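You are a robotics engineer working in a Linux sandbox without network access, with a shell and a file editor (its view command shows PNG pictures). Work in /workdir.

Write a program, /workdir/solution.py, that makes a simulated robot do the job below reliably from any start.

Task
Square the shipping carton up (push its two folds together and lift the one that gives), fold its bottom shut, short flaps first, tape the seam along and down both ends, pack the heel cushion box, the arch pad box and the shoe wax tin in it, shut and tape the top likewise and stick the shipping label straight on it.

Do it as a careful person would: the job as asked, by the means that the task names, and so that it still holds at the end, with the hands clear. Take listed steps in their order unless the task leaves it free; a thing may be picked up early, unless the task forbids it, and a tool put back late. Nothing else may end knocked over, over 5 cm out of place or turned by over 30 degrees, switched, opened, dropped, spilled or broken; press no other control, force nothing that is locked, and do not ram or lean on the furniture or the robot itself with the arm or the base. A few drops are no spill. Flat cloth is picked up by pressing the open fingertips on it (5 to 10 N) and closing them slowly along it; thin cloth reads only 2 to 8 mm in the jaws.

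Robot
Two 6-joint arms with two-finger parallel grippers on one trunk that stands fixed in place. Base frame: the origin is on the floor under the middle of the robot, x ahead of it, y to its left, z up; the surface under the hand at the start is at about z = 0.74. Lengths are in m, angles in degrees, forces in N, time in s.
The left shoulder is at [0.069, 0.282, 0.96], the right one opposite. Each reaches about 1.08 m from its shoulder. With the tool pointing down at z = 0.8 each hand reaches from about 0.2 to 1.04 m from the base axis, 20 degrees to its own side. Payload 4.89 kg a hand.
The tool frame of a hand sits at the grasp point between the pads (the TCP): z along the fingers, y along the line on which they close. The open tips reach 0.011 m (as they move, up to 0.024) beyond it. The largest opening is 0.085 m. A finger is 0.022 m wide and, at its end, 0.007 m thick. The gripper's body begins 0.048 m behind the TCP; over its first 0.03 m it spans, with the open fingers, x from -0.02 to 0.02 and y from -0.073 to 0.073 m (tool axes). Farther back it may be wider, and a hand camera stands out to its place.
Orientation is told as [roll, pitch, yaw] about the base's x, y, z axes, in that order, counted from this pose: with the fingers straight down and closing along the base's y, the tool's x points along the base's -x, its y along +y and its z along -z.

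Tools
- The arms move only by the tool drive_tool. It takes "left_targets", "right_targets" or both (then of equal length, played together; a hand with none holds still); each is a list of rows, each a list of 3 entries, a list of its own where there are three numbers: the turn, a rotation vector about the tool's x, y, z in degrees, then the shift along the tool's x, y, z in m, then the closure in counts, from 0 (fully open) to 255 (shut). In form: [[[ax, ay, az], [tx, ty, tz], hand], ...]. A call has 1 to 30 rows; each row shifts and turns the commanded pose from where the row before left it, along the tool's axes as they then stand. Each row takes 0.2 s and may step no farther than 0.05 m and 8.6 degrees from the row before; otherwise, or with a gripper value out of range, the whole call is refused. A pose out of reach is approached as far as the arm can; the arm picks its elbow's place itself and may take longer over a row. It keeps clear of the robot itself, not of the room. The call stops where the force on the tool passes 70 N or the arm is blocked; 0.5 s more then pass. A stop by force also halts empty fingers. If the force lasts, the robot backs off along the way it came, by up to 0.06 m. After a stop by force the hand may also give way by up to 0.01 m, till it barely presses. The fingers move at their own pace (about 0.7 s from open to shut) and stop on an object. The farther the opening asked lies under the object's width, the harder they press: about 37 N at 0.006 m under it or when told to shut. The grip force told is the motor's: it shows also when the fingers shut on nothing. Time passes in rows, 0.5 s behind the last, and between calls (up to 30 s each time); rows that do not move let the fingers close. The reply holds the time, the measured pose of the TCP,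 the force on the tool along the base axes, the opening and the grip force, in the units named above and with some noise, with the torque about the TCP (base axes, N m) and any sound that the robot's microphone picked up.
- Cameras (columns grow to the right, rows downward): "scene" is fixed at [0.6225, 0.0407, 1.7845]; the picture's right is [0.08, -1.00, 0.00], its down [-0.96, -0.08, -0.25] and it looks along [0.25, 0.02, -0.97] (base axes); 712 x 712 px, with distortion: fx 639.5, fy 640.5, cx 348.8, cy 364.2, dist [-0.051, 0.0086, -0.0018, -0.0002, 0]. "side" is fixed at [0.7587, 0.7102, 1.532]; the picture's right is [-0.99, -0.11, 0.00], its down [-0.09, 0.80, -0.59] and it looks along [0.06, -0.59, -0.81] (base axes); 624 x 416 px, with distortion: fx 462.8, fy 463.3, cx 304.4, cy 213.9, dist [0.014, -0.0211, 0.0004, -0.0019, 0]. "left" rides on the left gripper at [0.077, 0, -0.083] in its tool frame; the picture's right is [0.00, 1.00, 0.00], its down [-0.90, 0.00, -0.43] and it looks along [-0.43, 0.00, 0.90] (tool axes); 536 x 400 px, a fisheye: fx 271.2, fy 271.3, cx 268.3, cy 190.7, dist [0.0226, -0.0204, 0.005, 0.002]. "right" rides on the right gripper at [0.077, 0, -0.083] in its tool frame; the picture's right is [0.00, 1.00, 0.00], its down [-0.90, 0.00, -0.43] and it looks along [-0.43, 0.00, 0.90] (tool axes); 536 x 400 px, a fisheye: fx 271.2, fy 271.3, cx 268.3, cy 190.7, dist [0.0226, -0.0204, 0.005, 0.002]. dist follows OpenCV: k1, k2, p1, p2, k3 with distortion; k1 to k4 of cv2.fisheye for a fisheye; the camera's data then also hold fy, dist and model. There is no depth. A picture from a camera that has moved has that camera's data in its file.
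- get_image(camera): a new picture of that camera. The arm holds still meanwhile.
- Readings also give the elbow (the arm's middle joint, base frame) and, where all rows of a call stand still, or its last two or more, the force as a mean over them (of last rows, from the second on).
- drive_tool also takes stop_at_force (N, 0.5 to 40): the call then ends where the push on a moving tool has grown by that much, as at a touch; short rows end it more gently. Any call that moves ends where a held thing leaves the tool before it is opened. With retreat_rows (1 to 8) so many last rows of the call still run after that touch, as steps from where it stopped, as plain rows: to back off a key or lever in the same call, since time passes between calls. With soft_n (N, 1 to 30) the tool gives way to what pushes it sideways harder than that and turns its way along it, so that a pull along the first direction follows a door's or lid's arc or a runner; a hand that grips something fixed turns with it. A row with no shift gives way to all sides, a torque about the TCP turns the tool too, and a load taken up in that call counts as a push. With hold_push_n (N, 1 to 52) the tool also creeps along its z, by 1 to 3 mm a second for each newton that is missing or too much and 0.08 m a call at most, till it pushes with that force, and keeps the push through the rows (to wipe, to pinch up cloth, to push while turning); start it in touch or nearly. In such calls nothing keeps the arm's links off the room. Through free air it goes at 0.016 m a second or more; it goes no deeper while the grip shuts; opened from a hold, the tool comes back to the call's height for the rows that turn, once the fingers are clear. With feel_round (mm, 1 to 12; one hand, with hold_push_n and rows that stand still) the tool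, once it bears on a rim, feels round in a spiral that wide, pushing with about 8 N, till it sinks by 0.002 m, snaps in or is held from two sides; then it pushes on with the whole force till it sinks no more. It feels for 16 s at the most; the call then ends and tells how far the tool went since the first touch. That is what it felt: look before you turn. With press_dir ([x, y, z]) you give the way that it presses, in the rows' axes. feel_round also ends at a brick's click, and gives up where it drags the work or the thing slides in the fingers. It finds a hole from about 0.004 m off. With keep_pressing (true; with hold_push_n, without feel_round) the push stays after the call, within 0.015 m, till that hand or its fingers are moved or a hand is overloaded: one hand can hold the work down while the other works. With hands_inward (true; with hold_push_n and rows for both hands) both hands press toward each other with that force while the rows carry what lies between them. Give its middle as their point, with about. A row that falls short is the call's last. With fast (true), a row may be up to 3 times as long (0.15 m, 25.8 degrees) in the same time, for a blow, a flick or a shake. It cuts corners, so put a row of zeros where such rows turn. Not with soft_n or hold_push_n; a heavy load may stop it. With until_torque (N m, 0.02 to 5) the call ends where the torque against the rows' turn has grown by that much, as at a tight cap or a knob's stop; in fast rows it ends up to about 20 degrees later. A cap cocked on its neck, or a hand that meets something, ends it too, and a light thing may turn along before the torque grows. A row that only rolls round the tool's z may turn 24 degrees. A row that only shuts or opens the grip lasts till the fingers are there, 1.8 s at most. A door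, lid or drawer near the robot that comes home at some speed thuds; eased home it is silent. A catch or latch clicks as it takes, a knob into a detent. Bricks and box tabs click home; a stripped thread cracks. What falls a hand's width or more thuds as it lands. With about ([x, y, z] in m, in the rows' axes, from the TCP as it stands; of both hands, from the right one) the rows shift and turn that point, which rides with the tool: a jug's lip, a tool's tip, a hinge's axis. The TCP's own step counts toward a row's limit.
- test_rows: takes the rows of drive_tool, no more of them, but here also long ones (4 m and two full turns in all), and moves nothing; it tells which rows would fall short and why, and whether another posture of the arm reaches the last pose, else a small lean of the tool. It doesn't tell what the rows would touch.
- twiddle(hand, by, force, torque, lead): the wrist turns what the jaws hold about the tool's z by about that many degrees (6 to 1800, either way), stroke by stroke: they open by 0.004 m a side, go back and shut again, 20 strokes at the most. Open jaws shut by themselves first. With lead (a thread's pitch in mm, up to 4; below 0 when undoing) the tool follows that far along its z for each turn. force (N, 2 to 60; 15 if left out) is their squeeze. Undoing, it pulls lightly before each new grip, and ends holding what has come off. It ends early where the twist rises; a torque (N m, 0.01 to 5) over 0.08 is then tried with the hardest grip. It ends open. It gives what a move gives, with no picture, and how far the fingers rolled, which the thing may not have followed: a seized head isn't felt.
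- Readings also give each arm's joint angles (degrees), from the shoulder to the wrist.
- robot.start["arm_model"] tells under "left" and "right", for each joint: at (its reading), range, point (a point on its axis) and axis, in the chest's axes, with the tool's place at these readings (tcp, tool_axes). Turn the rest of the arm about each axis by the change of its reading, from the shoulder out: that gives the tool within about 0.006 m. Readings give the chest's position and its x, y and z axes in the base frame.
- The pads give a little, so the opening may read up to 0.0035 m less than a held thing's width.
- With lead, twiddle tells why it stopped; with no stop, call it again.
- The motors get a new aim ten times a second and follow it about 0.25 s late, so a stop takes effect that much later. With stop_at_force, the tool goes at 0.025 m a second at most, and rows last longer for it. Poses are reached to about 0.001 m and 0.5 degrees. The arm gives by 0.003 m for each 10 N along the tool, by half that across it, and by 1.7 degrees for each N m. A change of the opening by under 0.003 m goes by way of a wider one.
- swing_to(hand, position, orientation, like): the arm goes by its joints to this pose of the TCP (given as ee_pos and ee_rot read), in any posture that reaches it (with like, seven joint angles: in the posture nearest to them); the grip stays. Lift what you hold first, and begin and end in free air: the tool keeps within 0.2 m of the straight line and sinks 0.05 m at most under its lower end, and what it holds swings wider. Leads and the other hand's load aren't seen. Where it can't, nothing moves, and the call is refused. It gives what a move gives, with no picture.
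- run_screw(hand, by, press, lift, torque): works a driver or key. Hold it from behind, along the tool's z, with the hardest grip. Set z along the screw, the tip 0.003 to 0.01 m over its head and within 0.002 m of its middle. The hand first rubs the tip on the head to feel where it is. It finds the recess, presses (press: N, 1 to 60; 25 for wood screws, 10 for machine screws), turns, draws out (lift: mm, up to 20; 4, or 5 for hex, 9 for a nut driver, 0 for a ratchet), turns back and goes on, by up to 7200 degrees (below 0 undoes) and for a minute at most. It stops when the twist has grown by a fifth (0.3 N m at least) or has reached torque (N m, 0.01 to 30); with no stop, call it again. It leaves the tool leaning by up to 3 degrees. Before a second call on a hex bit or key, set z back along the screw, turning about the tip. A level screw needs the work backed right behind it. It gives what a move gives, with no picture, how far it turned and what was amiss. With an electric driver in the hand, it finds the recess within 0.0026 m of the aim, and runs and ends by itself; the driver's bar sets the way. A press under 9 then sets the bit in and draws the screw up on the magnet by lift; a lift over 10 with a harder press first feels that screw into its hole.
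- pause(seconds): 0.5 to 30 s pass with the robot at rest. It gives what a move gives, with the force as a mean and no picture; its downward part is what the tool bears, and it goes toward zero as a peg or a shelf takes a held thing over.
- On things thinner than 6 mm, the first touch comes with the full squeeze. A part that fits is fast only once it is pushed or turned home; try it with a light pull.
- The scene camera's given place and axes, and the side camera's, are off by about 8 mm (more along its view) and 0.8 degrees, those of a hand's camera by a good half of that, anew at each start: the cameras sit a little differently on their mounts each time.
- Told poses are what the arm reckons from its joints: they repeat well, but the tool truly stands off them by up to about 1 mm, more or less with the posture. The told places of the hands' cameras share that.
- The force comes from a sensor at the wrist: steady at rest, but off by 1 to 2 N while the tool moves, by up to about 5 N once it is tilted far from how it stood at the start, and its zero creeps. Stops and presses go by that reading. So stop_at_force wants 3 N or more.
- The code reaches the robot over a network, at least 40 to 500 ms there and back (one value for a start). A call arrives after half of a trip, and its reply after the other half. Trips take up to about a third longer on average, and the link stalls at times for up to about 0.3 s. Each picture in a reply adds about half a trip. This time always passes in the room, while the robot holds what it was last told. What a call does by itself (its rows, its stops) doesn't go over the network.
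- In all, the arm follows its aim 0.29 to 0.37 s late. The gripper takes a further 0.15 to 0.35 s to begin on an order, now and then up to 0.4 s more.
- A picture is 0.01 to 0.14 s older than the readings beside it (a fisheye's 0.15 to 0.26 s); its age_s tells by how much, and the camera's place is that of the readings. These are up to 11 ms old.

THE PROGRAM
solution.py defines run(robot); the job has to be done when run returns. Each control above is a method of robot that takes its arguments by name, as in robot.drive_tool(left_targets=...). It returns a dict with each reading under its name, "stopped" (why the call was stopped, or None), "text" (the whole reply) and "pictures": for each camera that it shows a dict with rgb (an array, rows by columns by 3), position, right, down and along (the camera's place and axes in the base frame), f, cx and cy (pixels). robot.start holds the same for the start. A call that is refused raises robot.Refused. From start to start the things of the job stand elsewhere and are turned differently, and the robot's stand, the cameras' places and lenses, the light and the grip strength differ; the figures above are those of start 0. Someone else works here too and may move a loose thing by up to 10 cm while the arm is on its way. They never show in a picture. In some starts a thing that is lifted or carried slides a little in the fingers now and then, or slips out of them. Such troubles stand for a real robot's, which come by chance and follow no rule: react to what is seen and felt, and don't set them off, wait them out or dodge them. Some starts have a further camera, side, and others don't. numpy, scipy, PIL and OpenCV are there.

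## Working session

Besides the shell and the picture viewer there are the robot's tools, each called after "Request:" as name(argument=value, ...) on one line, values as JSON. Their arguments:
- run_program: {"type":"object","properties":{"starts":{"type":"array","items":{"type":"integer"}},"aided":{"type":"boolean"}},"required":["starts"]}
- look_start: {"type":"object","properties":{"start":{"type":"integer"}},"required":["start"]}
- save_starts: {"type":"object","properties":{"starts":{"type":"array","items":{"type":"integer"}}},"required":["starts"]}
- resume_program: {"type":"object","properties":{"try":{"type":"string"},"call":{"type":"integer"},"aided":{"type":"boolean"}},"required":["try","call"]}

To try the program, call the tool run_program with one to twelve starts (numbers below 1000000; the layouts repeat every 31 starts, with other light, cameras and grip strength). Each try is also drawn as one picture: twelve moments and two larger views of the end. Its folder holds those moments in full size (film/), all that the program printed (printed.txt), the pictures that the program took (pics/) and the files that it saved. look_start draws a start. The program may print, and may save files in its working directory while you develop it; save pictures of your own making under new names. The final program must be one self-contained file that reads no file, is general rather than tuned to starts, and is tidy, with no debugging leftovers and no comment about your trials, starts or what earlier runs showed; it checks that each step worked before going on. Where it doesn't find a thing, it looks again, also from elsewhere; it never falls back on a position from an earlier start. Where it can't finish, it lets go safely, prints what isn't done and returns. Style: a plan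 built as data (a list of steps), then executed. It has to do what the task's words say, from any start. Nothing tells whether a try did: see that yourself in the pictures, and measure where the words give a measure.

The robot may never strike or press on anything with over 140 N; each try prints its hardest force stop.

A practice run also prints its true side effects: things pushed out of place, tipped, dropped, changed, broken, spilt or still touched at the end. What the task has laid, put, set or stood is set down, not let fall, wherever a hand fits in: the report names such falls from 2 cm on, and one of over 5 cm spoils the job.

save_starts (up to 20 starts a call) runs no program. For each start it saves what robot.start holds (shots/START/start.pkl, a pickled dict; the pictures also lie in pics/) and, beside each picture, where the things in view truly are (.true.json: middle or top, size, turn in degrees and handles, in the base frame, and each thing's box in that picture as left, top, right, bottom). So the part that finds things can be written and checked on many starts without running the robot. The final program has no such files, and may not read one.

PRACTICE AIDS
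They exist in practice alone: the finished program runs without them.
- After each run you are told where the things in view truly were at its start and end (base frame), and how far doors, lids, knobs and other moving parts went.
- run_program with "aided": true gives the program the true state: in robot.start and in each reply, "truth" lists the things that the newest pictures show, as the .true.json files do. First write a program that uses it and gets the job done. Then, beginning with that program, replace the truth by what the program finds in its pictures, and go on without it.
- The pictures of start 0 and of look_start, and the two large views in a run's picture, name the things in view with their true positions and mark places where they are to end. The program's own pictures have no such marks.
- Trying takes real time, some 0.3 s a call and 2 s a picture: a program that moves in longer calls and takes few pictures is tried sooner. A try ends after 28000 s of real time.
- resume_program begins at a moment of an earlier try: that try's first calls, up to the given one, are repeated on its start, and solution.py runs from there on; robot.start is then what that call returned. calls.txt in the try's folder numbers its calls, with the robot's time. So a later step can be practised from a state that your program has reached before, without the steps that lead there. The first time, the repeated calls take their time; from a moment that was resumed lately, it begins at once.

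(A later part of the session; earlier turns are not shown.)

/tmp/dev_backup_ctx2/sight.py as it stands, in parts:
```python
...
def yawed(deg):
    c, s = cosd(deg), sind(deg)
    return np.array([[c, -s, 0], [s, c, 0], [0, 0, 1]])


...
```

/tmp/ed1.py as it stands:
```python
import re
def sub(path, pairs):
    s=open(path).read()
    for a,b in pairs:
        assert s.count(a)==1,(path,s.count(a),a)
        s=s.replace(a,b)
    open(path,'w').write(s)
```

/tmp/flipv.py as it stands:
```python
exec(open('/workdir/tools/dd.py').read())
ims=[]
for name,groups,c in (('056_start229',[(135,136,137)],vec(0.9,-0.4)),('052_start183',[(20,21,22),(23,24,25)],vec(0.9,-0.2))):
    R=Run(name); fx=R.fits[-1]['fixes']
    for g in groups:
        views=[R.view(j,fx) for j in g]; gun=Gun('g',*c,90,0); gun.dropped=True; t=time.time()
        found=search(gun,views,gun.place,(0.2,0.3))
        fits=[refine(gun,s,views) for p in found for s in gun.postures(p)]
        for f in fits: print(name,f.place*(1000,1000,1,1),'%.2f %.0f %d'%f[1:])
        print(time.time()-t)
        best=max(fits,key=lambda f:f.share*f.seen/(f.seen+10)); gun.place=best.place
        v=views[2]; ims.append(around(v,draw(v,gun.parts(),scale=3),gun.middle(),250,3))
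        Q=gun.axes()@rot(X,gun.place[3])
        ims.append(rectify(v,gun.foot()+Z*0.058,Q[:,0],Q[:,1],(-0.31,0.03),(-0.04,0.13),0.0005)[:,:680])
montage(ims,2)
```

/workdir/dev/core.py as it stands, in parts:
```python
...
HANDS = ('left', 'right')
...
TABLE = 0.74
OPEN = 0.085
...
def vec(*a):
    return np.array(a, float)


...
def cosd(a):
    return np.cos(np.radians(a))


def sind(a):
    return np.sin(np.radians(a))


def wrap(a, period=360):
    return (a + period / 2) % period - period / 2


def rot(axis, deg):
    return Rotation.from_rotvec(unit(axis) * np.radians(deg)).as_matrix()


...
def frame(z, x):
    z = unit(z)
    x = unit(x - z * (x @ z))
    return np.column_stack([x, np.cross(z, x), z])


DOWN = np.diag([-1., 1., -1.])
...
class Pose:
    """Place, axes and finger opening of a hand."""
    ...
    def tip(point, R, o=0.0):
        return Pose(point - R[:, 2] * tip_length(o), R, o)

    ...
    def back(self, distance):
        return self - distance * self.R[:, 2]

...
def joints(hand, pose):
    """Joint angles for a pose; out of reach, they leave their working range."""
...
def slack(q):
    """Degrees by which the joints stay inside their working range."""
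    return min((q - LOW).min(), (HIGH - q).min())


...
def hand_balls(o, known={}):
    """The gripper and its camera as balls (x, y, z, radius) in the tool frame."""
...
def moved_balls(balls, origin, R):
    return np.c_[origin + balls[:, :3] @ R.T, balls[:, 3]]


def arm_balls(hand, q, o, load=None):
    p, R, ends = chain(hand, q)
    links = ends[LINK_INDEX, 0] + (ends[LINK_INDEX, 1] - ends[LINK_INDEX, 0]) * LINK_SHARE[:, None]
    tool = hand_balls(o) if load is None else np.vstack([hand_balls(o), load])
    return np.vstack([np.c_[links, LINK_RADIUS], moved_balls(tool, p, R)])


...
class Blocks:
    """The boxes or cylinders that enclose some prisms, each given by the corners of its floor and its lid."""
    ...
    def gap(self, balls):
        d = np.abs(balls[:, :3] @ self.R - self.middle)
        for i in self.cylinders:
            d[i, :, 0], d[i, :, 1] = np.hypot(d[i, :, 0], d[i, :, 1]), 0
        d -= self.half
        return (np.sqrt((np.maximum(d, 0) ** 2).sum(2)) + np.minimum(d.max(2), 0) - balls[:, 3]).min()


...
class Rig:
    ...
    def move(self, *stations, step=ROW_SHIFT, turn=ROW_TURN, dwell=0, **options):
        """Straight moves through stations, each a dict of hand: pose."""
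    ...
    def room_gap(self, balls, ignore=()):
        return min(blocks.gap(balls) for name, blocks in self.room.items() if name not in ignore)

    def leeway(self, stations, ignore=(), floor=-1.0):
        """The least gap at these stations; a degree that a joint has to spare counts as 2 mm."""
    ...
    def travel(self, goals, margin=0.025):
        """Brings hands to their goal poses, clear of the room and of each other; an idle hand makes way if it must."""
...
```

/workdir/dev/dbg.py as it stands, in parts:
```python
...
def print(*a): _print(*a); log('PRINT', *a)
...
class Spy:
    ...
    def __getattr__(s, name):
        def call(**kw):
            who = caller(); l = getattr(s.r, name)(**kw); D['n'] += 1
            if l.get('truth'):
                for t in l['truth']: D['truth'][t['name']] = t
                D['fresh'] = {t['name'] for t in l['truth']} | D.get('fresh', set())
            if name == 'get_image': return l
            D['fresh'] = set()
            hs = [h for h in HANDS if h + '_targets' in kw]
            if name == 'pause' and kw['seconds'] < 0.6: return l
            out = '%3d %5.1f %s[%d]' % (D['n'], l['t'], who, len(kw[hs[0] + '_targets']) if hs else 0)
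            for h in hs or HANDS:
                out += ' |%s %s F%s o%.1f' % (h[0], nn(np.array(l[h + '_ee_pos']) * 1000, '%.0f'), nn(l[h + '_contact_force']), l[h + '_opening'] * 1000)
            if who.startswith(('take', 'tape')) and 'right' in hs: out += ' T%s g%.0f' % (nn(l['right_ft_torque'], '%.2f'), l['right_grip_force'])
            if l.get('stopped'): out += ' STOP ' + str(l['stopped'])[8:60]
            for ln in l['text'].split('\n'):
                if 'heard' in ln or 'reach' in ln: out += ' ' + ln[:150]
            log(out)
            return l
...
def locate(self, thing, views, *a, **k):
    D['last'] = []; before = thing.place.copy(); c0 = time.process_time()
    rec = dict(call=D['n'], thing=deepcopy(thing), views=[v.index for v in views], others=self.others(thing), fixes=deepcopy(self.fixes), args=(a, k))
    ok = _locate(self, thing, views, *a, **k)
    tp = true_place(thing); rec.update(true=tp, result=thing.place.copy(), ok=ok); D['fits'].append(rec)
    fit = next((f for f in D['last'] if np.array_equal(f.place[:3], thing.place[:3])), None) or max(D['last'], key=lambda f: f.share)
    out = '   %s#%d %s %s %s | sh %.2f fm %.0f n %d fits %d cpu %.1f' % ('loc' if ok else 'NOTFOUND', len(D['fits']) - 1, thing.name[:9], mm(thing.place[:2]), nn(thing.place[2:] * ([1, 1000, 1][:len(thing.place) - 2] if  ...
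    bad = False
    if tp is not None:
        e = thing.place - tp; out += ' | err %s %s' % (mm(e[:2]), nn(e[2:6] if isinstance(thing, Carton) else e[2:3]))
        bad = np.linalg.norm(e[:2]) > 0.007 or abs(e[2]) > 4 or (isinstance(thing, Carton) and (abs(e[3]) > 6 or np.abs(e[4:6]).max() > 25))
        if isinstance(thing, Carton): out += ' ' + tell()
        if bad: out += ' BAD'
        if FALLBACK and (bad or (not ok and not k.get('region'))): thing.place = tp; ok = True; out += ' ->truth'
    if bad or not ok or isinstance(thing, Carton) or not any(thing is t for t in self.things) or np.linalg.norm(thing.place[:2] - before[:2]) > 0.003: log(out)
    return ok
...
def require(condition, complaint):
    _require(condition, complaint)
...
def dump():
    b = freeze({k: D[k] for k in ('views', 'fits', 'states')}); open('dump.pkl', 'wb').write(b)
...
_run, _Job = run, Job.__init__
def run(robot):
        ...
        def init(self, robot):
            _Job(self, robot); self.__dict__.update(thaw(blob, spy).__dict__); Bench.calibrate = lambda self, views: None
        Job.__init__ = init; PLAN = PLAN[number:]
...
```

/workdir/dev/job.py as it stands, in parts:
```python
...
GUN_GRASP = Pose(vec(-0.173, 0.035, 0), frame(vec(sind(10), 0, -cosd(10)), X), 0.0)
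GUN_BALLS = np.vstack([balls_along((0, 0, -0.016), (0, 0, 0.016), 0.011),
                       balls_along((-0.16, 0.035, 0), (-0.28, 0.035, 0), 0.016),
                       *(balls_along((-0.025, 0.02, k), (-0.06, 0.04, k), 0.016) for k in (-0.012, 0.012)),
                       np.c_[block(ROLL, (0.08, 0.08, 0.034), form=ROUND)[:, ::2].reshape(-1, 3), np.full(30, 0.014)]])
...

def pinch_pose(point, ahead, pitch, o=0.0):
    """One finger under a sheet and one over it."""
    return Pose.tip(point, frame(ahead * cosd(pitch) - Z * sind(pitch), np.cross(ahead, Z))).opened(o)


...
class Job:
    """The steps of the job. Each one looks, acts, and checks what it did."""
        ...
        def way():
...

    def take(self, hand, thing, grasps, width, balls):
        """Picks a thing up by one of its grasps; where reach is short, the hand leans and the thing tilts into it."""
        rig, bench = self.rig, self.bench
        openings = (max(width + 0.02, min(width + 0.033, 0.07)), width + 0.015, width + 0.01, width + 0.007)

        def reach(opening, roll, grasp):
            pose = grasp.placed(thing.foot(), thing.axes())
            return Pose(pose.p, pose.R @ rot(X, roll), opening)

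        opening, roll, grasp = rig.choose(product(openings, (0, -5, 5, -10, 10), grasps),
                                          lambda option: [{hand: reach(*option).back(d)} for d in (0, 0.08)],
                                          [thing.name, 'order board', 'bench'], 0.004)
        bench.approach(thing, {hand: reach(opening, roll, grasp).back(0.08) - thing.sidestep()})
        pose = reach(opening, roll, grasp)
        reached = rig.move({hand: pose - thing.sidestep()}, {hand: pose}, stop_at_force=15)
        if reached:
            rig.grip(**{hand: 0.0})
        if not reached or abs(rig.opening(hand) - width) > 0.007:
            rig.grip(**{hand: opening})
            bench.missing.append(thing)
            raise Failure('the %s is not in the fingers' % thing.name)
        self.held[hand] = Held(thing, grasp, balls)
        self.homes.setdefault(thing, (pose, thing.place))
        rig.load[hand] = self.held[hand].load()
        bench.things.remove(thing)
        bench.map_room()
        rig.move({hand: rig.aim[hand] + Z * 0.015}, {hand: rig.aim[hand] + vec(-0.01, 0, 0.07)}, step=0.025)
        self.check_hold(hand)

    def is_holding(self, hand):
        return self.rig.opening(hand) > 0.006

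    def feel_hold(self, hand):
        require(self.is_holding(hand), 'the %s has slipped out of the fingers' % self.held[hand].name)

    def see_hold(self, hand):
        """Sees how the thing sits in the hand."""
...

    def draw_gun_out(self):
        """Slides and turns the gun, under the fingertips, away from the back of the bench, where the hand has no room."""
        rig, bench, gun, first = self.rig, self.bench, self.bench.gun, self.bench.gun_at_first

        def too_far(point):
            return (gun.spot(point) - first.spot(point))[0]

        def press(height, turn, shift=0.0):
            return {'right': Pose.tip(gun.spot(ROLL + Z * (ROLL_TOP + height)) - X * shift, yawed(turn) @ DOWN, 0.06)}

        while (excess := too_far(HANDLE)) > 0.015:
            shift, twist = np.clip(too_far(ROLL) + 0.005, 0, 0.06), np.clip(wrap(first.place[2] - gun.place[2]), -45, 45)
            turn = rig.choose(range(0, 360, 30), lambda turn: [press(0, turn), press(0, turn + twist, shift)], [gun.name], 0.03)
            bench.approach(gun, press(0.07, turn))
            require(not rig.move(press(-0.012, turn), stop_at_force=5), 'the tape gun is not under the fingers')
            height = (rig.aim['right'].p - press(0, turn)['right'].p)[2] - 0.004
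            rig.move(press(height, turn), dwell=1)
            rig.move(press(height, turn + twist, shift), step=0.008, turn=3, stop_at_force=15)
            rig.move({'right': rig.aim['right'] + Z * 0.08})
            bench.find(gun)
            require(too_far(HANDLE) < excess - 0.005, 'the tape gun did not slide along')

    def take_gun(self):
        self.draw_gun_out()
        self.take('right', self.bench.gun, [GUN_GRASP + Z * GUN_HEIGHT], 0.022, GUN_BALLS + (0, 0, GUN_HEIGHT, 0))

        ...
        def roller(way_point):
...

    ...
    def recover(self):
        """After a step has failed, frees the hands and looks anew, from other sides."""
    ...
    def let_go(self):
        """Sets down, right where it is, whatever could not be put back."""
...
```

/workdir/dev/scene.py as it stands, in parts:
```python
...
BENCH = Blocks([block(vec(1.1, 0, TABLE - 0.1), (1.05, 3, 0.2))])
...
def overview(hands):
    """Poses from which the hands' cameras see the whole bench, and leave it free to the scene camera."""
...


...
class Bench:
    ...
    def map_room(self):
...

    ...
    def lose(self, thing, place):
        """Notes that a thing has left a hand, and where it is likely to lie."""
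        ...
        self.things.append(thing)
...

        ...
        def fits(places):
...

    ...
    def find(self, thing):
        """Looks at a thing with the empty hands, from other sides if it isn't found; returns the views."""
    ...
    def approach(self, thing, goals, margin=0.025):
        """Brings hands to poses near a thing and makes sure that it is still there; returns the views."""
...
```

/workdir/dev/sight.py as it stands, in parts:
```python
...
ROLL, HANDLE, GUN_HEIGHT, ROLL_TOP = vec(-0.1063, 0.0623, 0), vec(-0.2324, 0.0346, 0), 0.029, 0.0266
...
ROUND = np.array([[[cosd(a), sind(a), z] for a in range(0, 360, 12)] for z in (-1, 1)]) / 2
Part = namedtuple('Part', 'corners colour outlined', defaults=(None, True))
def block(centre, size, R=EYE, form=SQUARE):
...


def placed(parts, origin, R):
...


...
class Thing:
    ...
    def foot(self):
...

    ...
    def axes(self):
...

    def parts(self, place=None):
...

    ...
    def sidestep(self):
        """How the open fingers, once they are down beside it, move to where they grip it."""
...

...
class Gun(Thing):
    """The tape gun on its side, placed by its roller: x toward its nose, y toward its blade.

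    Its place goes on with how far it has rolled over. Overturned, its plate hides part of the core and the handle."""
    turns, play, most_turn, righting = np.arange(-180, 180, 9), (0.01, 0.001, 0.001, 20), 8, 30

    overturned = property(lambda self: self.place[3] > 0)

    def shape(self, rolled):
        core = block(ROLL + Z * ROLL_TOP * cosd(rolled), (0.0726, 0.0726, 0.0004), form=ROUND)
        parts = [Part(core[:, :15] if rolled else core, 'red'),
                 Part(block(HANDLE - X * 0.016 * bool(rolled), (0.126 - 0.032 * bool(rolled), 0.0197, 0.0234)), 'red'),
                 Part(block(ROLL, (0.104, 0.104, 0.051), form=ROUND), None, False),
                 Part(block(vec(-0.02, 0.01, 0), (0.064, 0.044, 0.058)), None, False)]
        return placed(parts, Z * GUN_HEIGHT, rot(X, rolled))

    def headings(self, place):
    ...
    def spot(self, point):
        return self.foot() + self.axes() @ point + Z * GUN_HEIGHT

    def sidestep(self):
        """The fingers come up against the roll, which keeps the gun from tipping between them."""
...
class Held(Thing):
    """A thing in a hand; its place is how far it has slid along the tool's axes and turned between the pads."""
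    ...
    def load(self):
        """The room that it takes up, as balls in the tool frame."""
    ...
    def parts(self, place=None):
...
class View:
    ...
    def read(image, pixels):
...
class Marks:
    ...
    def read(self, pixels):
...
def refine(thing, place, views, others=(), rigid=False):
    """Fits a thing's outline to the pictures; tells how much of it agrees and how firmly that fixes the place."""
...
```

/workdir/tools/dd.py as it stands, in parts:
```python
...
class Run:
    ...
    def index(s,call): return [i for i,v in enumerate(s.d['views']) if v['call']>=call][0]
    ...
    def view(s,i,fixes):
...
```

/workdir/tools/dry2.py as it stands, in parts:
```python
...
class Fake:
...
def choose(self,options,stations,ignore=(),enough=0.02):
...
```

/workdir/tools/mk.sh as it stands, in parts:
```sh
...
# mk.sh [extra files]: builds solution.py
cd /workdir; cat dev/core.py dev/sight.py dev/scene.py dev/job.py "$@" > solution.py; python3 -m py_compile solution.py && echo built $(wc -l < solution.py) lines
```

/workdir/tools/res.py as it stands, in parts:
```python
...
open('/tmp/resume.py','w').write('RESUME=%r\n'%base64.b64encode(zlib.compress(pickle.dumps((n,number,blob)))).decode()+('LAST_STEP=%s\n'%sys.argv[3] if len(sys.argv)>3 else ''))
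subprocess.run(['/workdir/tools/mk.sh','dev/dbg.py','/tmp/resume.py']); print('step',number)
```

View /workdir/v/a.png

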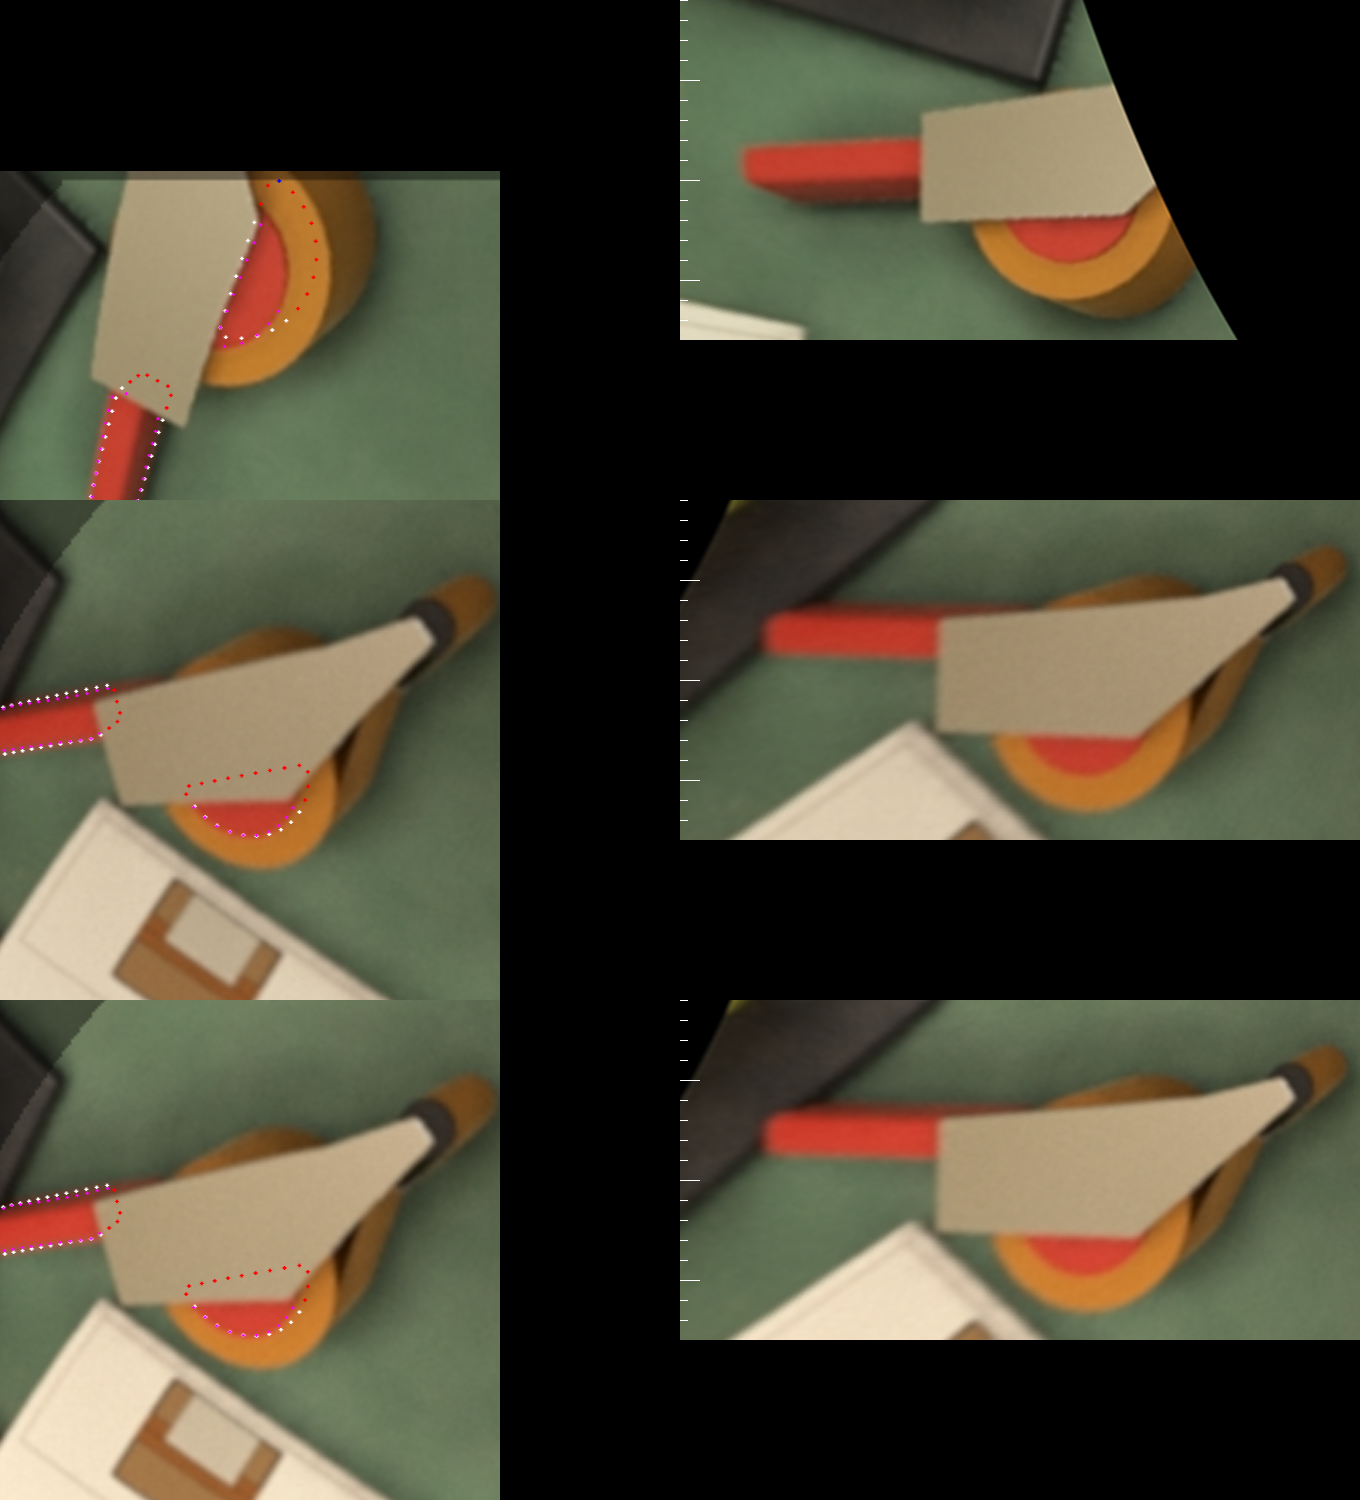

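```bash
cd /workdir; cat > /tmp/e.py <<'E'
exec(open('/tmp/ed1.py').read().split('\nsub(')[0])
sub('dev/sight.py',[
('''        parts = [Part(core[:, :15] if rolled else core, 'red'),
                 Part(block(HANDLE - X * 0.016 * bool(rolled), (0.126 - 0.032 * bool(rolled), 0.0197, 0.0234)), 'red'),
                 Part(block(ROLL, (0.104, 0.104, 0.051), form=ROUND), None, False),
''','''        parts = [Part(core[:, 2:14] if rolled else core, 'red'),
                 Part(block(HANDLE, (0.126, 0.0197, 0.0234)), 'red'),
                 Part(block(ROLL, (0.104, 0.104, 0.051), form=ROUND), None, False),
                 Part(block(vec(-0.131, 0.047, -0.028), (0.1, 0.06, 0.002)), None, False),
'''),
("Overturned, its plate hides part of the core and the handle.","Overturned, its plate hides most of the roll's core."),
('''        return self.foot() + self.axes() @ point + Z * GUN_HEIGHT
''','''        return self.foot() + self.axes() @ rot(X, self.place[3]) @ point + Z * GUN_HEIGHT
'''),
])
sub('dev/job.py',[
('''    def take(self, hand, thing, grasps, width, balls):
        """Picks a thing up by one of its grasps; where reach is short, the hand leans and the thing tilts into it."""
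        rig, bench = self.rig, self.bench
        openings = (max(width + 0.02, min(width + 0.033, 0.07)), width + 0.015, width + 0.01, width + 0.007)

        def reach(opening, roll, grasp):
            pose = grasp.placed(thing.foot(), thing.axes())
            return Pose(pose.p, pose.R @ rot(X, roll), opening)

        opening, roll, grasp = rig.choose(product(openings, (0, -5, 5, -10, 10), grasps),
                                          lambda option: [{hand: reach(*option).back(d)} for d in (0, 0.08)],
                                          [thing.name, 'order board', 'bench'], 0.004)
        bench.approach(thing, {hand: reach(opening, roll, grasp).back(0.08) - thing.sidestep()})
''','''    def seize(self, hand, thing, grasps, width, ignore=()):
        """Shuts the fingers on a thing; where reach is short, the hand leans. Returns the grasp and the hand's pose."""
        rig, bench = self.rig, self.bench
        openings = (max(width + 0.02, min(width + 0.033, 0.07)), width + 0.015, width + 0.01, width + 0.007)

        def reach(opening, roll, grasp):
            pose = grasp.placed(thing.foot(), thing.axes())
            return Pose(pose.p, pose.R @ rot(X, roll), opening)

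        opening, roll, grasp = rig.choose(product(openings, (0, -5, 5, -10, 10), grasps),
                                          lambda option: [{hand: reach(*option).back(d)} for d in (0, 0.08)],
                                          [thing.name, 'order board', 'bench', *ignore], 0.004)
        bench.approach(thing, {hand: reach(opening, roll, grasp).back(0.08) - thing.sidestep()})
'''),
('''        self.held[hand] = Held(thing, grasp, balls)
        self.homes.setdefault(thing, (pose, thing.place))
        rig.load[hand] = self.held[hand].load()
        bench.things.remove(thing)
        bench.map_room()
        rig.move({hand: rig.aim[hand] + Z * 0.015}''','''        bench.things.remove(thing)
        bench.map_room()
        return grasp, pose

    def take(self, hand, thing, grasps, width, balls):
        """Picks a thing up by one of its grasps."""
        rig = self.rig
        grasp, pose = self.seize(hand, thing, grasps, width)
        self.held[hand] = Held(thing, grasp, balls)
        self.homes.setdefault(thing, (pose, thing.place))
        rig.load[hand] = self.held[hand].load()
        rig.move({hand: rig.aim[hand] + Z * 0.015}'''),
('''    def take_gun(self):
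        self.draw_gun_out()
''','''    def turn_gun_over(self):
        """Lifts the gun by the end of its handle, so that it swings down between the pads, and lays it the other way."""
        rig, bench, gun = self.rig, self.bench, self.bench.gun

        def laying(place):
            nose = vec(place[0], place[1], TABLE)
            return [{'right': laying_gun_pose(angle, camera).placed(nose, yawed(place[2]))} for angle in GUN_LAYING]

        def room(place):
            return rig.room_gap(moved_balls(GUN_BALLS, vec(place[0], place[1], TABLE + GUN_HEIGHT), yawed(place[2])), ['bench'])

        grasps = [Pose(rot(X, 180) @ HANDLE_END + Z * GUN_HEIGHT, rot(Y, lean) @ frame(-Z, X * camera), 0.0)
                  for lean in (0, 20, -20, 30, -30, 40, -40) for camera in (1, -1) if lean * camera <= 0]
        grasp, pose = self.seize('right', gun, grasps, GUN_GRIP, ['back'])
        camera, place = np.sign(grasp.R[0, 0]), gun.place
        try:
            top = vec(min(pose.p[0], HANGING_X), pose.p[1], TABLE + HANGING_HEIGHT) - pose.p
            hanging = laying_gun_pose(90, camera)
            rig.load['right'] = moved_balls(GUN_BALLS, ...)
        finally:
            self.let_go()
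            bench.lose(gun, np.r_[place[:3], 0])
        self.recover()

    def take_gun(self):
        if self.bench.gun.overturned:
            self.turn_gun_over()
        self.draw_gun_out()
'''),
])
E
python3 /tmp/e.py; python3 /tmp/flipv.py
```

```text
056_start229 [ 852. -492.  198.    0.] 0.00 0 113
056_start229 [ 851.4 -500.8  200.4  180. ] 0.61 9 127
056_start229 [ 876. -484.  198.    0.] 0.00 0 120
056_start229 [ 851.8 -500.5  200.4  180. ] 0.59 9 127
056_start229 [ 836. -452.  189.    0.] 0.00 0 116
056_start229 [ 851.2 -500.7  200.4  180. ] 0.60 9 127
2.531003713607788
052_start183 [ 844. -156.  144.    0.] 0.00 0 80
052_start183 [ 846.  -138.7  139.8  180. ] 0.65 6 139
052_start183 [ 852. -116.  135.    0.] 0.00 0 84
052_start183 [ 846.  -138.6  139.8  180. ] 0.67 6 139
052_start183 [890.3 -81.7 139.2   0. ] 0.47 4 142
052_start183 [ 876. -100.  144.  180.] 0.00 0 151
2.3864738941192627
052_start183 [ 844. -156.  144.    0.] 0.00 0 80
052_start183 [ 846.1 -138.7  139.8  180. ] 0.65 6 139
052_start183 [ 852. -116.  135.    0.] 0.00 0 84
052_start183 [ 846.  -138.6  139.8  180. ] 0.67 6 139
052_start183 [891.  -81.3 139.    0. ] 0.48 4 142
052_start183 [ 876. -100.  144.  180.] 0.00 0 151
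2.4112398624420166
```

```bash
cd /workdir; sed -i 's/        v=views\[2\]; ims.append(around(v,draw(v,gun.parts(),scale=3),gun.middle(),250,3))/        for v in views: ims.append(around(v,draw(v,gun.parts(),scale=3),gun.spot(vec(-0.19,0.05,0)),230,3))/; /Q=gun.axes/d; /ims.append(rectify/d; s/montage(ims,2)/montage(ims[:6],3)/' /tmp/flipv.py; python3 /tmp/flipv.py >/dev/null
```

```text
(no output)
```

View /workdir/v/a.png

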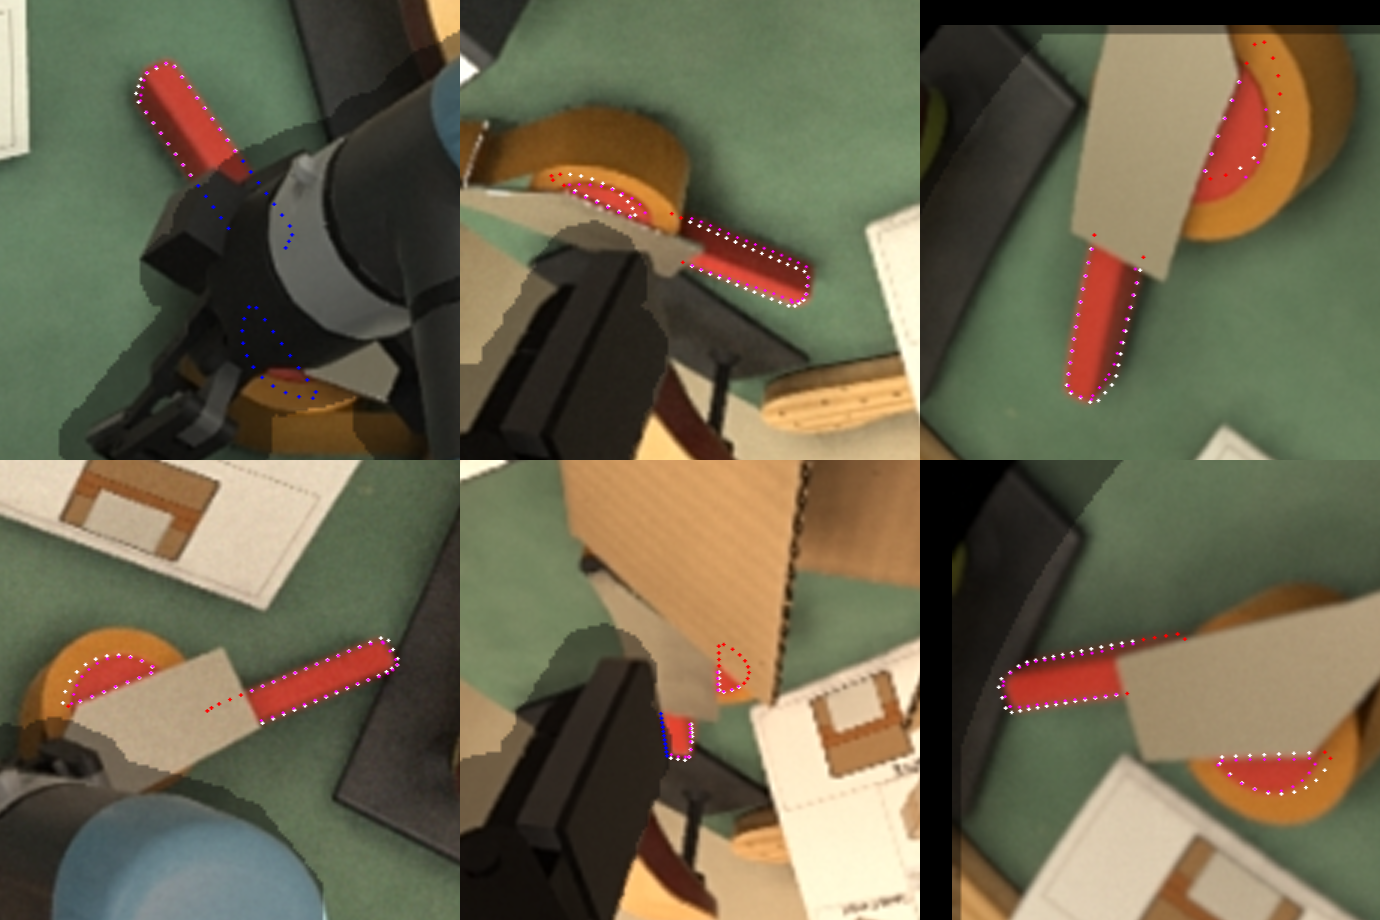

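```bash
cd /workdir; cat > /tmp/flipv2.py <<'E'
exec(open('/workdir/tools/dd.py').read())
class G2(Gun):
    spread=(0.05,0.05,30,0,0.01,8,8)
    def shape(self,rolled,dz,pitch,roll):
        c=vec(-0.106,-0.06,0.029); Q=rot(Y,pitch)@rot(X,roll)
        return placed(Gun.shape(self,rolled),c-Q@c+Z*dz,Q)
for name,g,p in (('056_start229',(129,131,135,136,137,146),(0.851,-0.5007,200.4)),('052_start183',(18,19,20,22,23,25),(0.846,-0.1386,139.8))):
    R=Run(name); fx=R.fits[-1]['fixes']; views=[R.view(j,fx) for j in g]
    gun=G2('g',*p,180,0,0,0); f=refine(gun,gun.place,views); f=refine(gun,f.place,views)
    print(name,f.place*(1000,1000,1,1,1000,1,1),'%.2f %.0f %d'%f[1:])
E
python3 /tmp/flipv2.py
```

```text
056_start229 [ 856.4 -493.7  198.2  180.     1.2   -3.9   -0.5] 0.94 19 200
052_start183 [ 848.2 -140.2  140.   180.     1.1   -1.8   -2.6] 0.88 23 278
```

```bash
cd /workdir; cat > /tmp/e.py <<'E'
exec(open('/tmp/ed1.py').read().split('\nsub(')[0])
sub('dev/sight.py',[
('''        return placed(parts, Z * GUN_HEIGHT, rot(X, rolled))
''','''        return placed(parts, *self.lie(rolled))

    @staticmethod
    def lie(rolled):
        """Where its roller is over the bench, and its axes; overturned, it has its nose a little up."""
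        return Z * (GUN_HEIGHT + 0.0066 * bool(rolled)), rot(Y, -3 * bool(rolled)) @ rot(X, rolled)
'''),
('''        return self.foot() + self.axes() @ rot(X, self.place[3]) @ point + Z * GUN_HEIGHT
''','''        return self.foot() + self.axes() @ point + Z * GUN_HEIGHT
'''),
])
s=open('dev/job.py').read()
a=s.index('    def turn_gun_over'); b=s.index('    def take_gun')
s=s[:a]+'''    def turn_gun_over(self):
        """Lifts the gun by the end of its handle, so that it swings down between the pads, and lays it the other way."""
        rig, bench, gun, first = self.rig, self.bench, self.bench.gun, self.bench.gun_at_first

        def lifting(lean, camera):
            start = handle_pose(0, lean, camera, 180).placed(gun.foot(), gun.axes())
            back, up = max(start.p[0] - HANGING_X, 0), HANGING - GUN_HEIGHT
            way = [start + vec(back * (cosd(angle) - 1), 0, up * sind(angle)) for angle in range(0, 91, 15)]
            return [{'right': pose} for pose in (*way, Pose(way[-1].p, gun.axes() @ handle_pose(0, 0, camera).R, 0.0))]

        def laying(place):
            way = [handle_pose(90, lean, -camera) + Z * 0.02 for lean in (0, -30)]
            way += [handle_pose(angle, -30, -camera) for angle in range(75, -1, -15)]
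            return [{'right': pose.placed(vec(*place[:2], TABLE), yawed(place[2]))} for pose in way]

        def has_room(place):
            return rig.room_gap(moved_balls(GUN_BALLS, vec(*place[:2], TABLE + GUN_HEIGHT), yawed(place[2])), ['bench']) > 0.015

        options = sorted(((40, -1), (-40, 1), (0, 1), (0, -1)), key=lambda option: lifting(*option)[0]['right'].back(0.1).p[0])
        lean, camera = rig.choose(options, lambda option: lifting(*option), [gun.name, 'bench', 'back'], 0.01)
        self.seize('right', gun, [handle_pose(0, lean, camera, 180)], GUN_GRIP, ['back'])
        place = gun.place
        try:
            rig.load['right'] = np.zeros((0, 4))
            rig.move(*lifting(lean, camera), step=0.02, turn=5)
            places = [np.r_[first.spot(GUN_MIDDLE)[:2] + (x, y) - yawed(yaw)[:2] @ GUN_MIDDLE, yaw]
                      for y in (0, 0.05, 0.1, 0.15) for x in (0, -0.025, -0.05, -0.1) for yaw in first.place[2] + (0, 180)]
            place = rig.choose(filter(has_room, places), laying, ['bench'], 0.01)
            hanging = moved_balls(GUN_BALLS - np.r_[HANDLE_END, -0.01], np.zeros(3), rot(Y, 90))
            rig.load['right'] = moved_balls(hanging, np.zeros(3), handle_pose(90, 0, -camera).R.T)
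            rig.travel(laying(place)[0])
            rig.move(*laying(place)[1:], step=0.02, turn=5)
        finally:
            self.let_go()
            bench.lose(gun, np.r_[place[:3], 0])
        self.recover()
        require(not gun.overturned, 'the tape gun did not turn over')

'''+s[b:]
open('dev/job.py','w').write(s)
sub('dev/job.py',[
('''def pinch_pose(''','''def handle_pose(angle, lean, camera, rolled=0):
    """The hand at the end of the gun's handle, which is raised by an angle, as seen from the bench under the roller."""
    point = rot(Y, angle) @ (rot(X, rolled) @ HANDLE_END + Z * GUN_HEIGHT) + Z * 0.011 * sind(angle)
    return Pose(point, rot(Y, lean) @ frame(-Z, X * camera), 0.0)


def pinch_pose('''),
('''GUN_BALLS = np''','''GUN_GRIP, GUN_MIDDLE, HANDLE_END = 0.022, vec(-0.145, 0.05, 0), vec(-0.268, 0.0346, 0)
HANGING, HANGING_X = 0.3, 0.87
GUN_BALLS = np'''),
("Z * GUN_HEIGHT], 0.022, GUN_BALLS","Z * GUN_HEIGHT], GUN_GRIP, GUN_BALLS"),
])
sub('dev/dbg.py',[
("_Job(self, robot); self.__dict__.update(thaw(blob, spy).__dict__);","_Job(self, robot); self.__dict__.update(thaw(blob, spy).__dict__); globals().get('MIGRATE', len)(self.__dict__);"),
("[:len(thing.place) - 2] if len(thing.place) in (4, 5) else 1)","[:len(thing.place) - 2] if len(thing.place) in (4, 5) and not isinstance(thing, Gun) else 1)"),
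("if who.startswith(('take', 'tape'))","if who.startswith(('take', 'tape', 'turn_gun'))"),
])
E
python3 /tmp/e.py
cat > /tmp/mig.py <<'E'
def MIGRATE(d):
    b = d['bench']
    if not getattr(b, 'gun_at_first', None): b.gun_at_first = copy(b.gun)
    for g in (b.gun, b.gun_at_first):
        if len(g.place) == 3: g.place = np.r_[g.place, 0]
    for t, (pose, place) in list(d['homes'].items()):
        if t is b.gun and len(place) == 3: d['homes'][t] = pose, np.r_[place, 0]
E
cat > /tmp/dryflip.py <<'E'
import sys; args=sys.argv[1:]; sys.argv=sys.argv[:1]
exec(open('/workdir/tools/dry2.py').read().split("if __name__")[0])
import io
exec(open('/tmp/mig.py').read())
def thaw(b):
    class U(pickle.Unpickler):
        def persistent_load(s,i): return None if i in('robot','reading','none') else globals()[i[4:]]
    return U(io.BytesIO(b)).load()
_seize=Job.seize
def seize(self,hand,thing,g,width,*a): self.rig.robot.width=(hand,width); return _seize(self,hand,thing,g,width,*a)
Job.seize=seize
def trial(name,step,place):
    d=thaw(open('/workdir/runs/%s/dump.pkl'%name,'rb').read()); job=thaw([b for c,(n,b) in d['states'].items() if n==step][0]); MIGRATE(job.__dict__)
    st={}
    for h in HANDS:
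        job.rig.aim[h]=p=overview(HANDS)[h]; st.update({h+'_ee_pos':p.p,h+'_ee_rot':Rotation.from_matrix(p.R@DOWN).as_euler('xyz',degrees=True),h+'_opening':OPEN})
    F=Fake(st); F.job=job; F.title='flip'; job.rig.robot=F; job.rig.reading=F.start
    gun=job.bench.gun; gun.place=np.array(place(job) if callable(place) else place,float); gun.dropped=True; job.bench.map_room()
    if gun.place[3] and min(b.gap(moved_balls(moved_balls(GUN_BALLS,*gun.lie(180)),gun.foot(),gun.axes())) for n,b in job.rig.room.items() if n in('carton','label feeder'))<0.003: return
    print(name,step,gun.place,'home',job.bench.gun_at_first.place,'feeder',job.bench.feeder.place[:3])
    try: job.take_gun(); print('   ok laid',gun.place); return True
    except Failure as e:
        import traceback; print('   FAIL',e,[(f.name,f.lineno) for f in traceback.extract_tb(e.__traceback__)][1:]); return False
if __name__=='__main__':
    trial('056_start229',19,(0.856,-0.494,198.2,180))
    trial('052_start183',8,(0.848,-0.140,140,180))
E
python3 /tmp/dryflip.py
```

```text
056_start229 19 [  0.856  -0.494 198.2   180.   ] home [ 0.969 -0.272 90.835  0.   ] feeder [ 0.727 -0.385  0.994]
   !! flip | seize 1598 travel {'r-back': -0.0486}
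   !! flip | seize 1600  {'r-back': -0.086}
   !! flip | seize 1602  {'r-tape gun': -0.0104, 'r-back': -0.086}
   !! flip | turn_gun_over 1721  {'r-back': -0.086}
   !! flip | turn_gun_over 1728  {'r-bench': -0.1259}
   !! flip | let_go 1984  {'r-bench': -0.1216}
   !! flip | let_go 1986  {'r-bench': -0.0126}
   !! flip | seize 1600  {'r-tape gun': 0.0001}
   !! flip | seize 1602  {'r-tape gun': -0.0108}
   ok laid [  0.848  -0.564 270.835   0.   ]
052_start183 8 [  0.848  -0.14  140.    180.   ] home [ 0.982 -0.158 96.353  0.   ] feeder [  0.677  -0.138 -10.322]
   FAIL there is no room for the arms [('take_gun', 1737), ('turn_gun_over', 1716), ('choose', 82), ('choose', 367), ('require', 26)]
```

```bash
cd /workdir; python3 - <<'E'
exec(open('tools/dd.py').read())
for place in ((0.848,-0.140,140,180),(0.856,-0.494,198.2,180)):
  gun=Gun('g',*place)
  for lean,camera in ((40,-1),(50,-1),(55,-1)):
    start = handle_pose(0, lean, camera, 180).placed(gun.foot(), gun.axes())
    back, up = max(start.p[0] - HANGING_X, 0), HANGING - GUN_HEIGHT
    way = [start + vec(back * (cosd(angle) - 1), 0, up * sind(angle)) for angle in range(0, 91, 15)]
    way.append(Pose(way[-1].p, gun.axes() @ handle_pose(0, 0, camera).R, 0.0))
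    print(lean,start.p*1000,[round(slack(joints('right',p))) for p in way],joints('right',way[0]),joints('right',way[3]), 'gap to gun',Blocks([p.corners for p in gun.parts()[2:]]).gap(moved_balls(hand_balls(0.04),start.p,start.R)),'bench',BENCH.gap(arm_balls('right',joints('right',start),0.022)))
E
```

```text
40 [1075.5 -285.8  769. ] [-13, -13, 5, 20, 31, 31, 32, 22] [   6.3   93.8    0.   123.9  117.7 -141.3] [   6.8   64.1   33.1  127.1  117.9 -140.8] gap to gun 0.01882565414761224 bench 0.006432502470798854
50 [1075.5 -285.8  769. ] [-13, -5, 13, 27, 27, 28, 28, 22] [   7.7   96.8    0.   135.5  124.5 -144.8] [   8.3   64.    39.6  142.1  124.9 -144.2] gap to gun 0.003242527855871438 bench 0.008220901375678106
55 [1075.5 -285.8  769. ] [-13, -4, 15, 24, 25, 25, 26, 22] [   8.3   98.4    0.   141.9  127.7 -147.2] [   8.9   64.9   41.3  149.4  128.1 -146.7] gap to gun -0.004423395911786497 bench 0.009703400879590655
40 [1099.8 -377.4  769. ] [7, 13, 13, 13, 14, 14, 15, 16] [ -9.   85.   20.1 141.9  72.9 158.5] [ -9.8  56.9  48.8 142.2  72.5 157.9] gap to gun 0.018825654147613197 bench 0.005422180549711889
50 [1099.8 -377.4  769. ] [10, 10, 10, 11, 11, 12, 13, 16] [ -9.9  84.1  28.6 159.1  68.8 161. ] [-10.8  56.4  56.2 158.8  68.2 160.4] gap to gun 0.0032425278558725207 bench 0.006985487766857371
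55 [1099.8 -377.4  769. ] [8, 8, 9, 9, 9, 10, 11, 16] [-10.4  85.2  29.8 166.5  66.9 162.7] [-11.2  57.1  58.5 166.8  66.3 162.1] gap to gun -0.004423395911785609 bench 0.007976040991524606
```

```bash
cd /workdir; cat > /tmp/e.py <<'E'
exec(open('/tmp/ed1.py').read().split('\nsub(')[0])
sub('dev/sight.py',[
('''        return self.foot() + self.axes() @ point + Z * GUN_HEIGHT
''','''        origin, Q = self.lie(self.place[3])
        return self.foot() + self.axes() @ (origin + Q @ point)
'''),
])
s=open('dev/job.py').read()
a=s.index('    def draw_gun_out'); b=s.index('    def take_gun')
s=s[:a]+'''    def slide_gun(self, shift, twist):
        """Draws the gun toward the robot and turns it, under the fingertips."""
        rig, bench, gun = self.rig, self.bench, self.bench.gun
        before = gun.spot(HANDLE)

        def press(height, turn, shift=0.0):
            return {'right': Pose.tip(gun.spot(ROLL) + vec(-shift, 0, ROLL_TOP + height), yawed(turn) @ DOWN, 0.06)}

        turn = rig.choose(range(0, 360, 30), lambda turn: [press(0, turn), press(0, turn + twist, shift)], [gun.name], 0.03)
        bench.approach(gun, press(0.07, turn))
        require(not rig.move(press(-0.012, turn), stop_at_force=5), 'the tape gun is not under the fingers')
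        height = (rig.aim['right'].p - press(0, turn)['right'].p)[2] - 0.004
        rig.move(press(height, turn), dwell=1)
        rig.move(press(height, turn + twist, shift), step=0.008, turn=3, stop_at_force=15)
        rig.move({'right': rig.aim['right'] + Z * 0.08})
        bench.find(gun)
        require(gun.spot(HANDLE)[0] < before[0] - 0.005, 'the tape gun did not slide along')

    def draw_gun_out(self):
        """Brings the gun away from the back of the bench, where the hand has no room."""
        gun, first = self.bench.gun, self.bench.gun_at_first

        def too_far(point):
            return (gun.spot(point) - first.spot(point))[0]

        while too_far(HANDLE) > 0.015:
            self.slide_gun(np.clip(too_far(ROLL) + 0.005, 0, 0.06), np.clip(wrap(first.place[2] - gun.place[2]), -45, 45))

    def turn_gun_over(self):
        """Lifts the gun by the end of its handle, so that it swings down between the pads, and lays it the other way."""
        rig, bench, gun, first = self.rig, self.bench, self.bench.gun, self.bench.gun_at_first
        ignore = [gun.name, 'bench', 'back']

        def lifting(grip):
            start = handle_pose(0, *grip, 180).placed(gun.foot(), gun.axes())
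            back = max(start.p[0] - HANGING_X, 0)
            way = [start + vec(back * (cosd(angle) - 1), 0, HANGING_LIFT * sind(angle)) for angle in range(0, 91, 15)]
            return [{'right': pose} for pose in (*way, Pose(way[-1].p, gun.axes() @ handle_pose(0, 0, grip[1]).R, 0.0))]

        def laying(place):
            way = [handle_pose(90, lean, -grip[1]) + Z * 0.02 for lean in (0, -30)]
            way += [handle_pose(angle, -30, -grip[1]) for angle in range(75, -1, -15)]
            return [{'right': pose.placed(vec(*place[:2], TABLE), yawed(place[2]))} for pose in way]

        def has_room(place):
            return rig.room_gap(moved_balls(GUN_BALLS, vec(*place[:2], TABLE + GUN_HEIGHT), yawed(place[2])), ['bench']) > 0.015

        while max(rig.leeway(lifting(grip), ignore) for grip in HANDLE_GRIPS) < 0.006 and gun.spot(HANDLE)[0] > HANGING_X:
            self.slide_gun(0.04, 0)
        grip = rig.choose(sorted(HANDLE_GRIPS, key=lambda grip: lifting(grip)[0]['right'].back(0.1).p[0]), lifting, ignore, 0.006)
        self.seize('right', gun, [handle_pose(0, *grip, 180)], GUN_GRIP, ignore)
        hanging = moved_balls(GUN_BALLS - np.r_[HANDLE_END, -0.01], np.zeros(3), rot(Y, 90))
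        rig.load['right'], place = moved_balls(hanging, np.zeros(3), handle_pose(90, 0, -grip[1]).R.T), gun.place
        try:
            rig.move(*lifting(grip), step=0.02, turn=5)
            places = [np.r_[first.spot(GUN_MIDDLE)[:2] + (x, y) - yawed(yaw)[:2] @ GUN_MIDDLE, yaw]
                      for y in (0, 0.05, 0.1, 0.15) for x in (0, -0.025, -0.05, -0.1) for yaw in first.place[2] + (0, 180)]
            place = rig.choose(filter(has_room, places), laying, ignore, 0.01)
            rig.travel(laying(place)[0])
            rig.move(*laying(place)[1:], step=0.02, turn=5)
        finally:
            self.let_go()
            bench.lose(gun, np.r_[place[:3], 0])
        self.recover()
        require(not gun.overturned, 'the tape gun did not turn over')

'''+s[b:]
open('dev/job.py','w').write(s)
sub('dev/job.py',[
("HANGING, HANGING_X = 0.3, 0.87\n","HANGING_LIFT, HANGING_X, HANDLE_GRIPS = 0.27, 0.87, ((40, -1), (-40, 1), (0, 1), (0, -1))\n"),
])
E
python3 /tmp/e.py
cat >> /tmp/dryflip.py <<'E'
E
python3 - <<'E'
s=open('/tmp/dryflip.py').read()
s=s.replace("def trial(","""_slide=Job.slide_gun
def slide(self,shift,twist):
    g=self.bench.gun; c=g.spot(ROLL); print('   slide',round(shift,3),twist)
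    try: _slide(self,shift,twist)
    except Failure as e:
        if 'under' not in str(e) and 'slide along' not in str(e): raise
    g.place=g.place.copy(); g.place[2]+=twist; g.place[:2]+=(c-X*shift-g.spot(ROLL))[:2]; self.bench.map_room()
Job.slide_gun=slide
def trial(""")
open('/tmp/dryflip.py','w').write(s)
E
python3 /tmp/dryflip.py | grep -v "r-bench\|r-tape gun"
```

```text
056_start229 19 [  0.856  -0.494 198.2   180.   ] home [ 0.969 -0.272 90.835  0.   ] feeder [ 0.727 -0.385  0.994]
   !! flip | seize 1599 travel {'r-back': -0.0486}
   !! flip | seize 1601  {'r-back': -0.086}
   ok laid [  0.848  -0.564 270.835   0.   ]
052_start183 8 [  0.848  -0.14  140.    180.   ] home [ 0.982 -0.158 96.353  0.   ] feeder [  0.677  -0.138 -10.322]
   slide 0.04 0
   FAIL there is no room for the arms [('take_gun', 1744), ('turn_gun_over', 1724), ('slide', 15), ('slide_gun', 1684), ('choose', 82), ('choose', 367), ('require', 26)]
```

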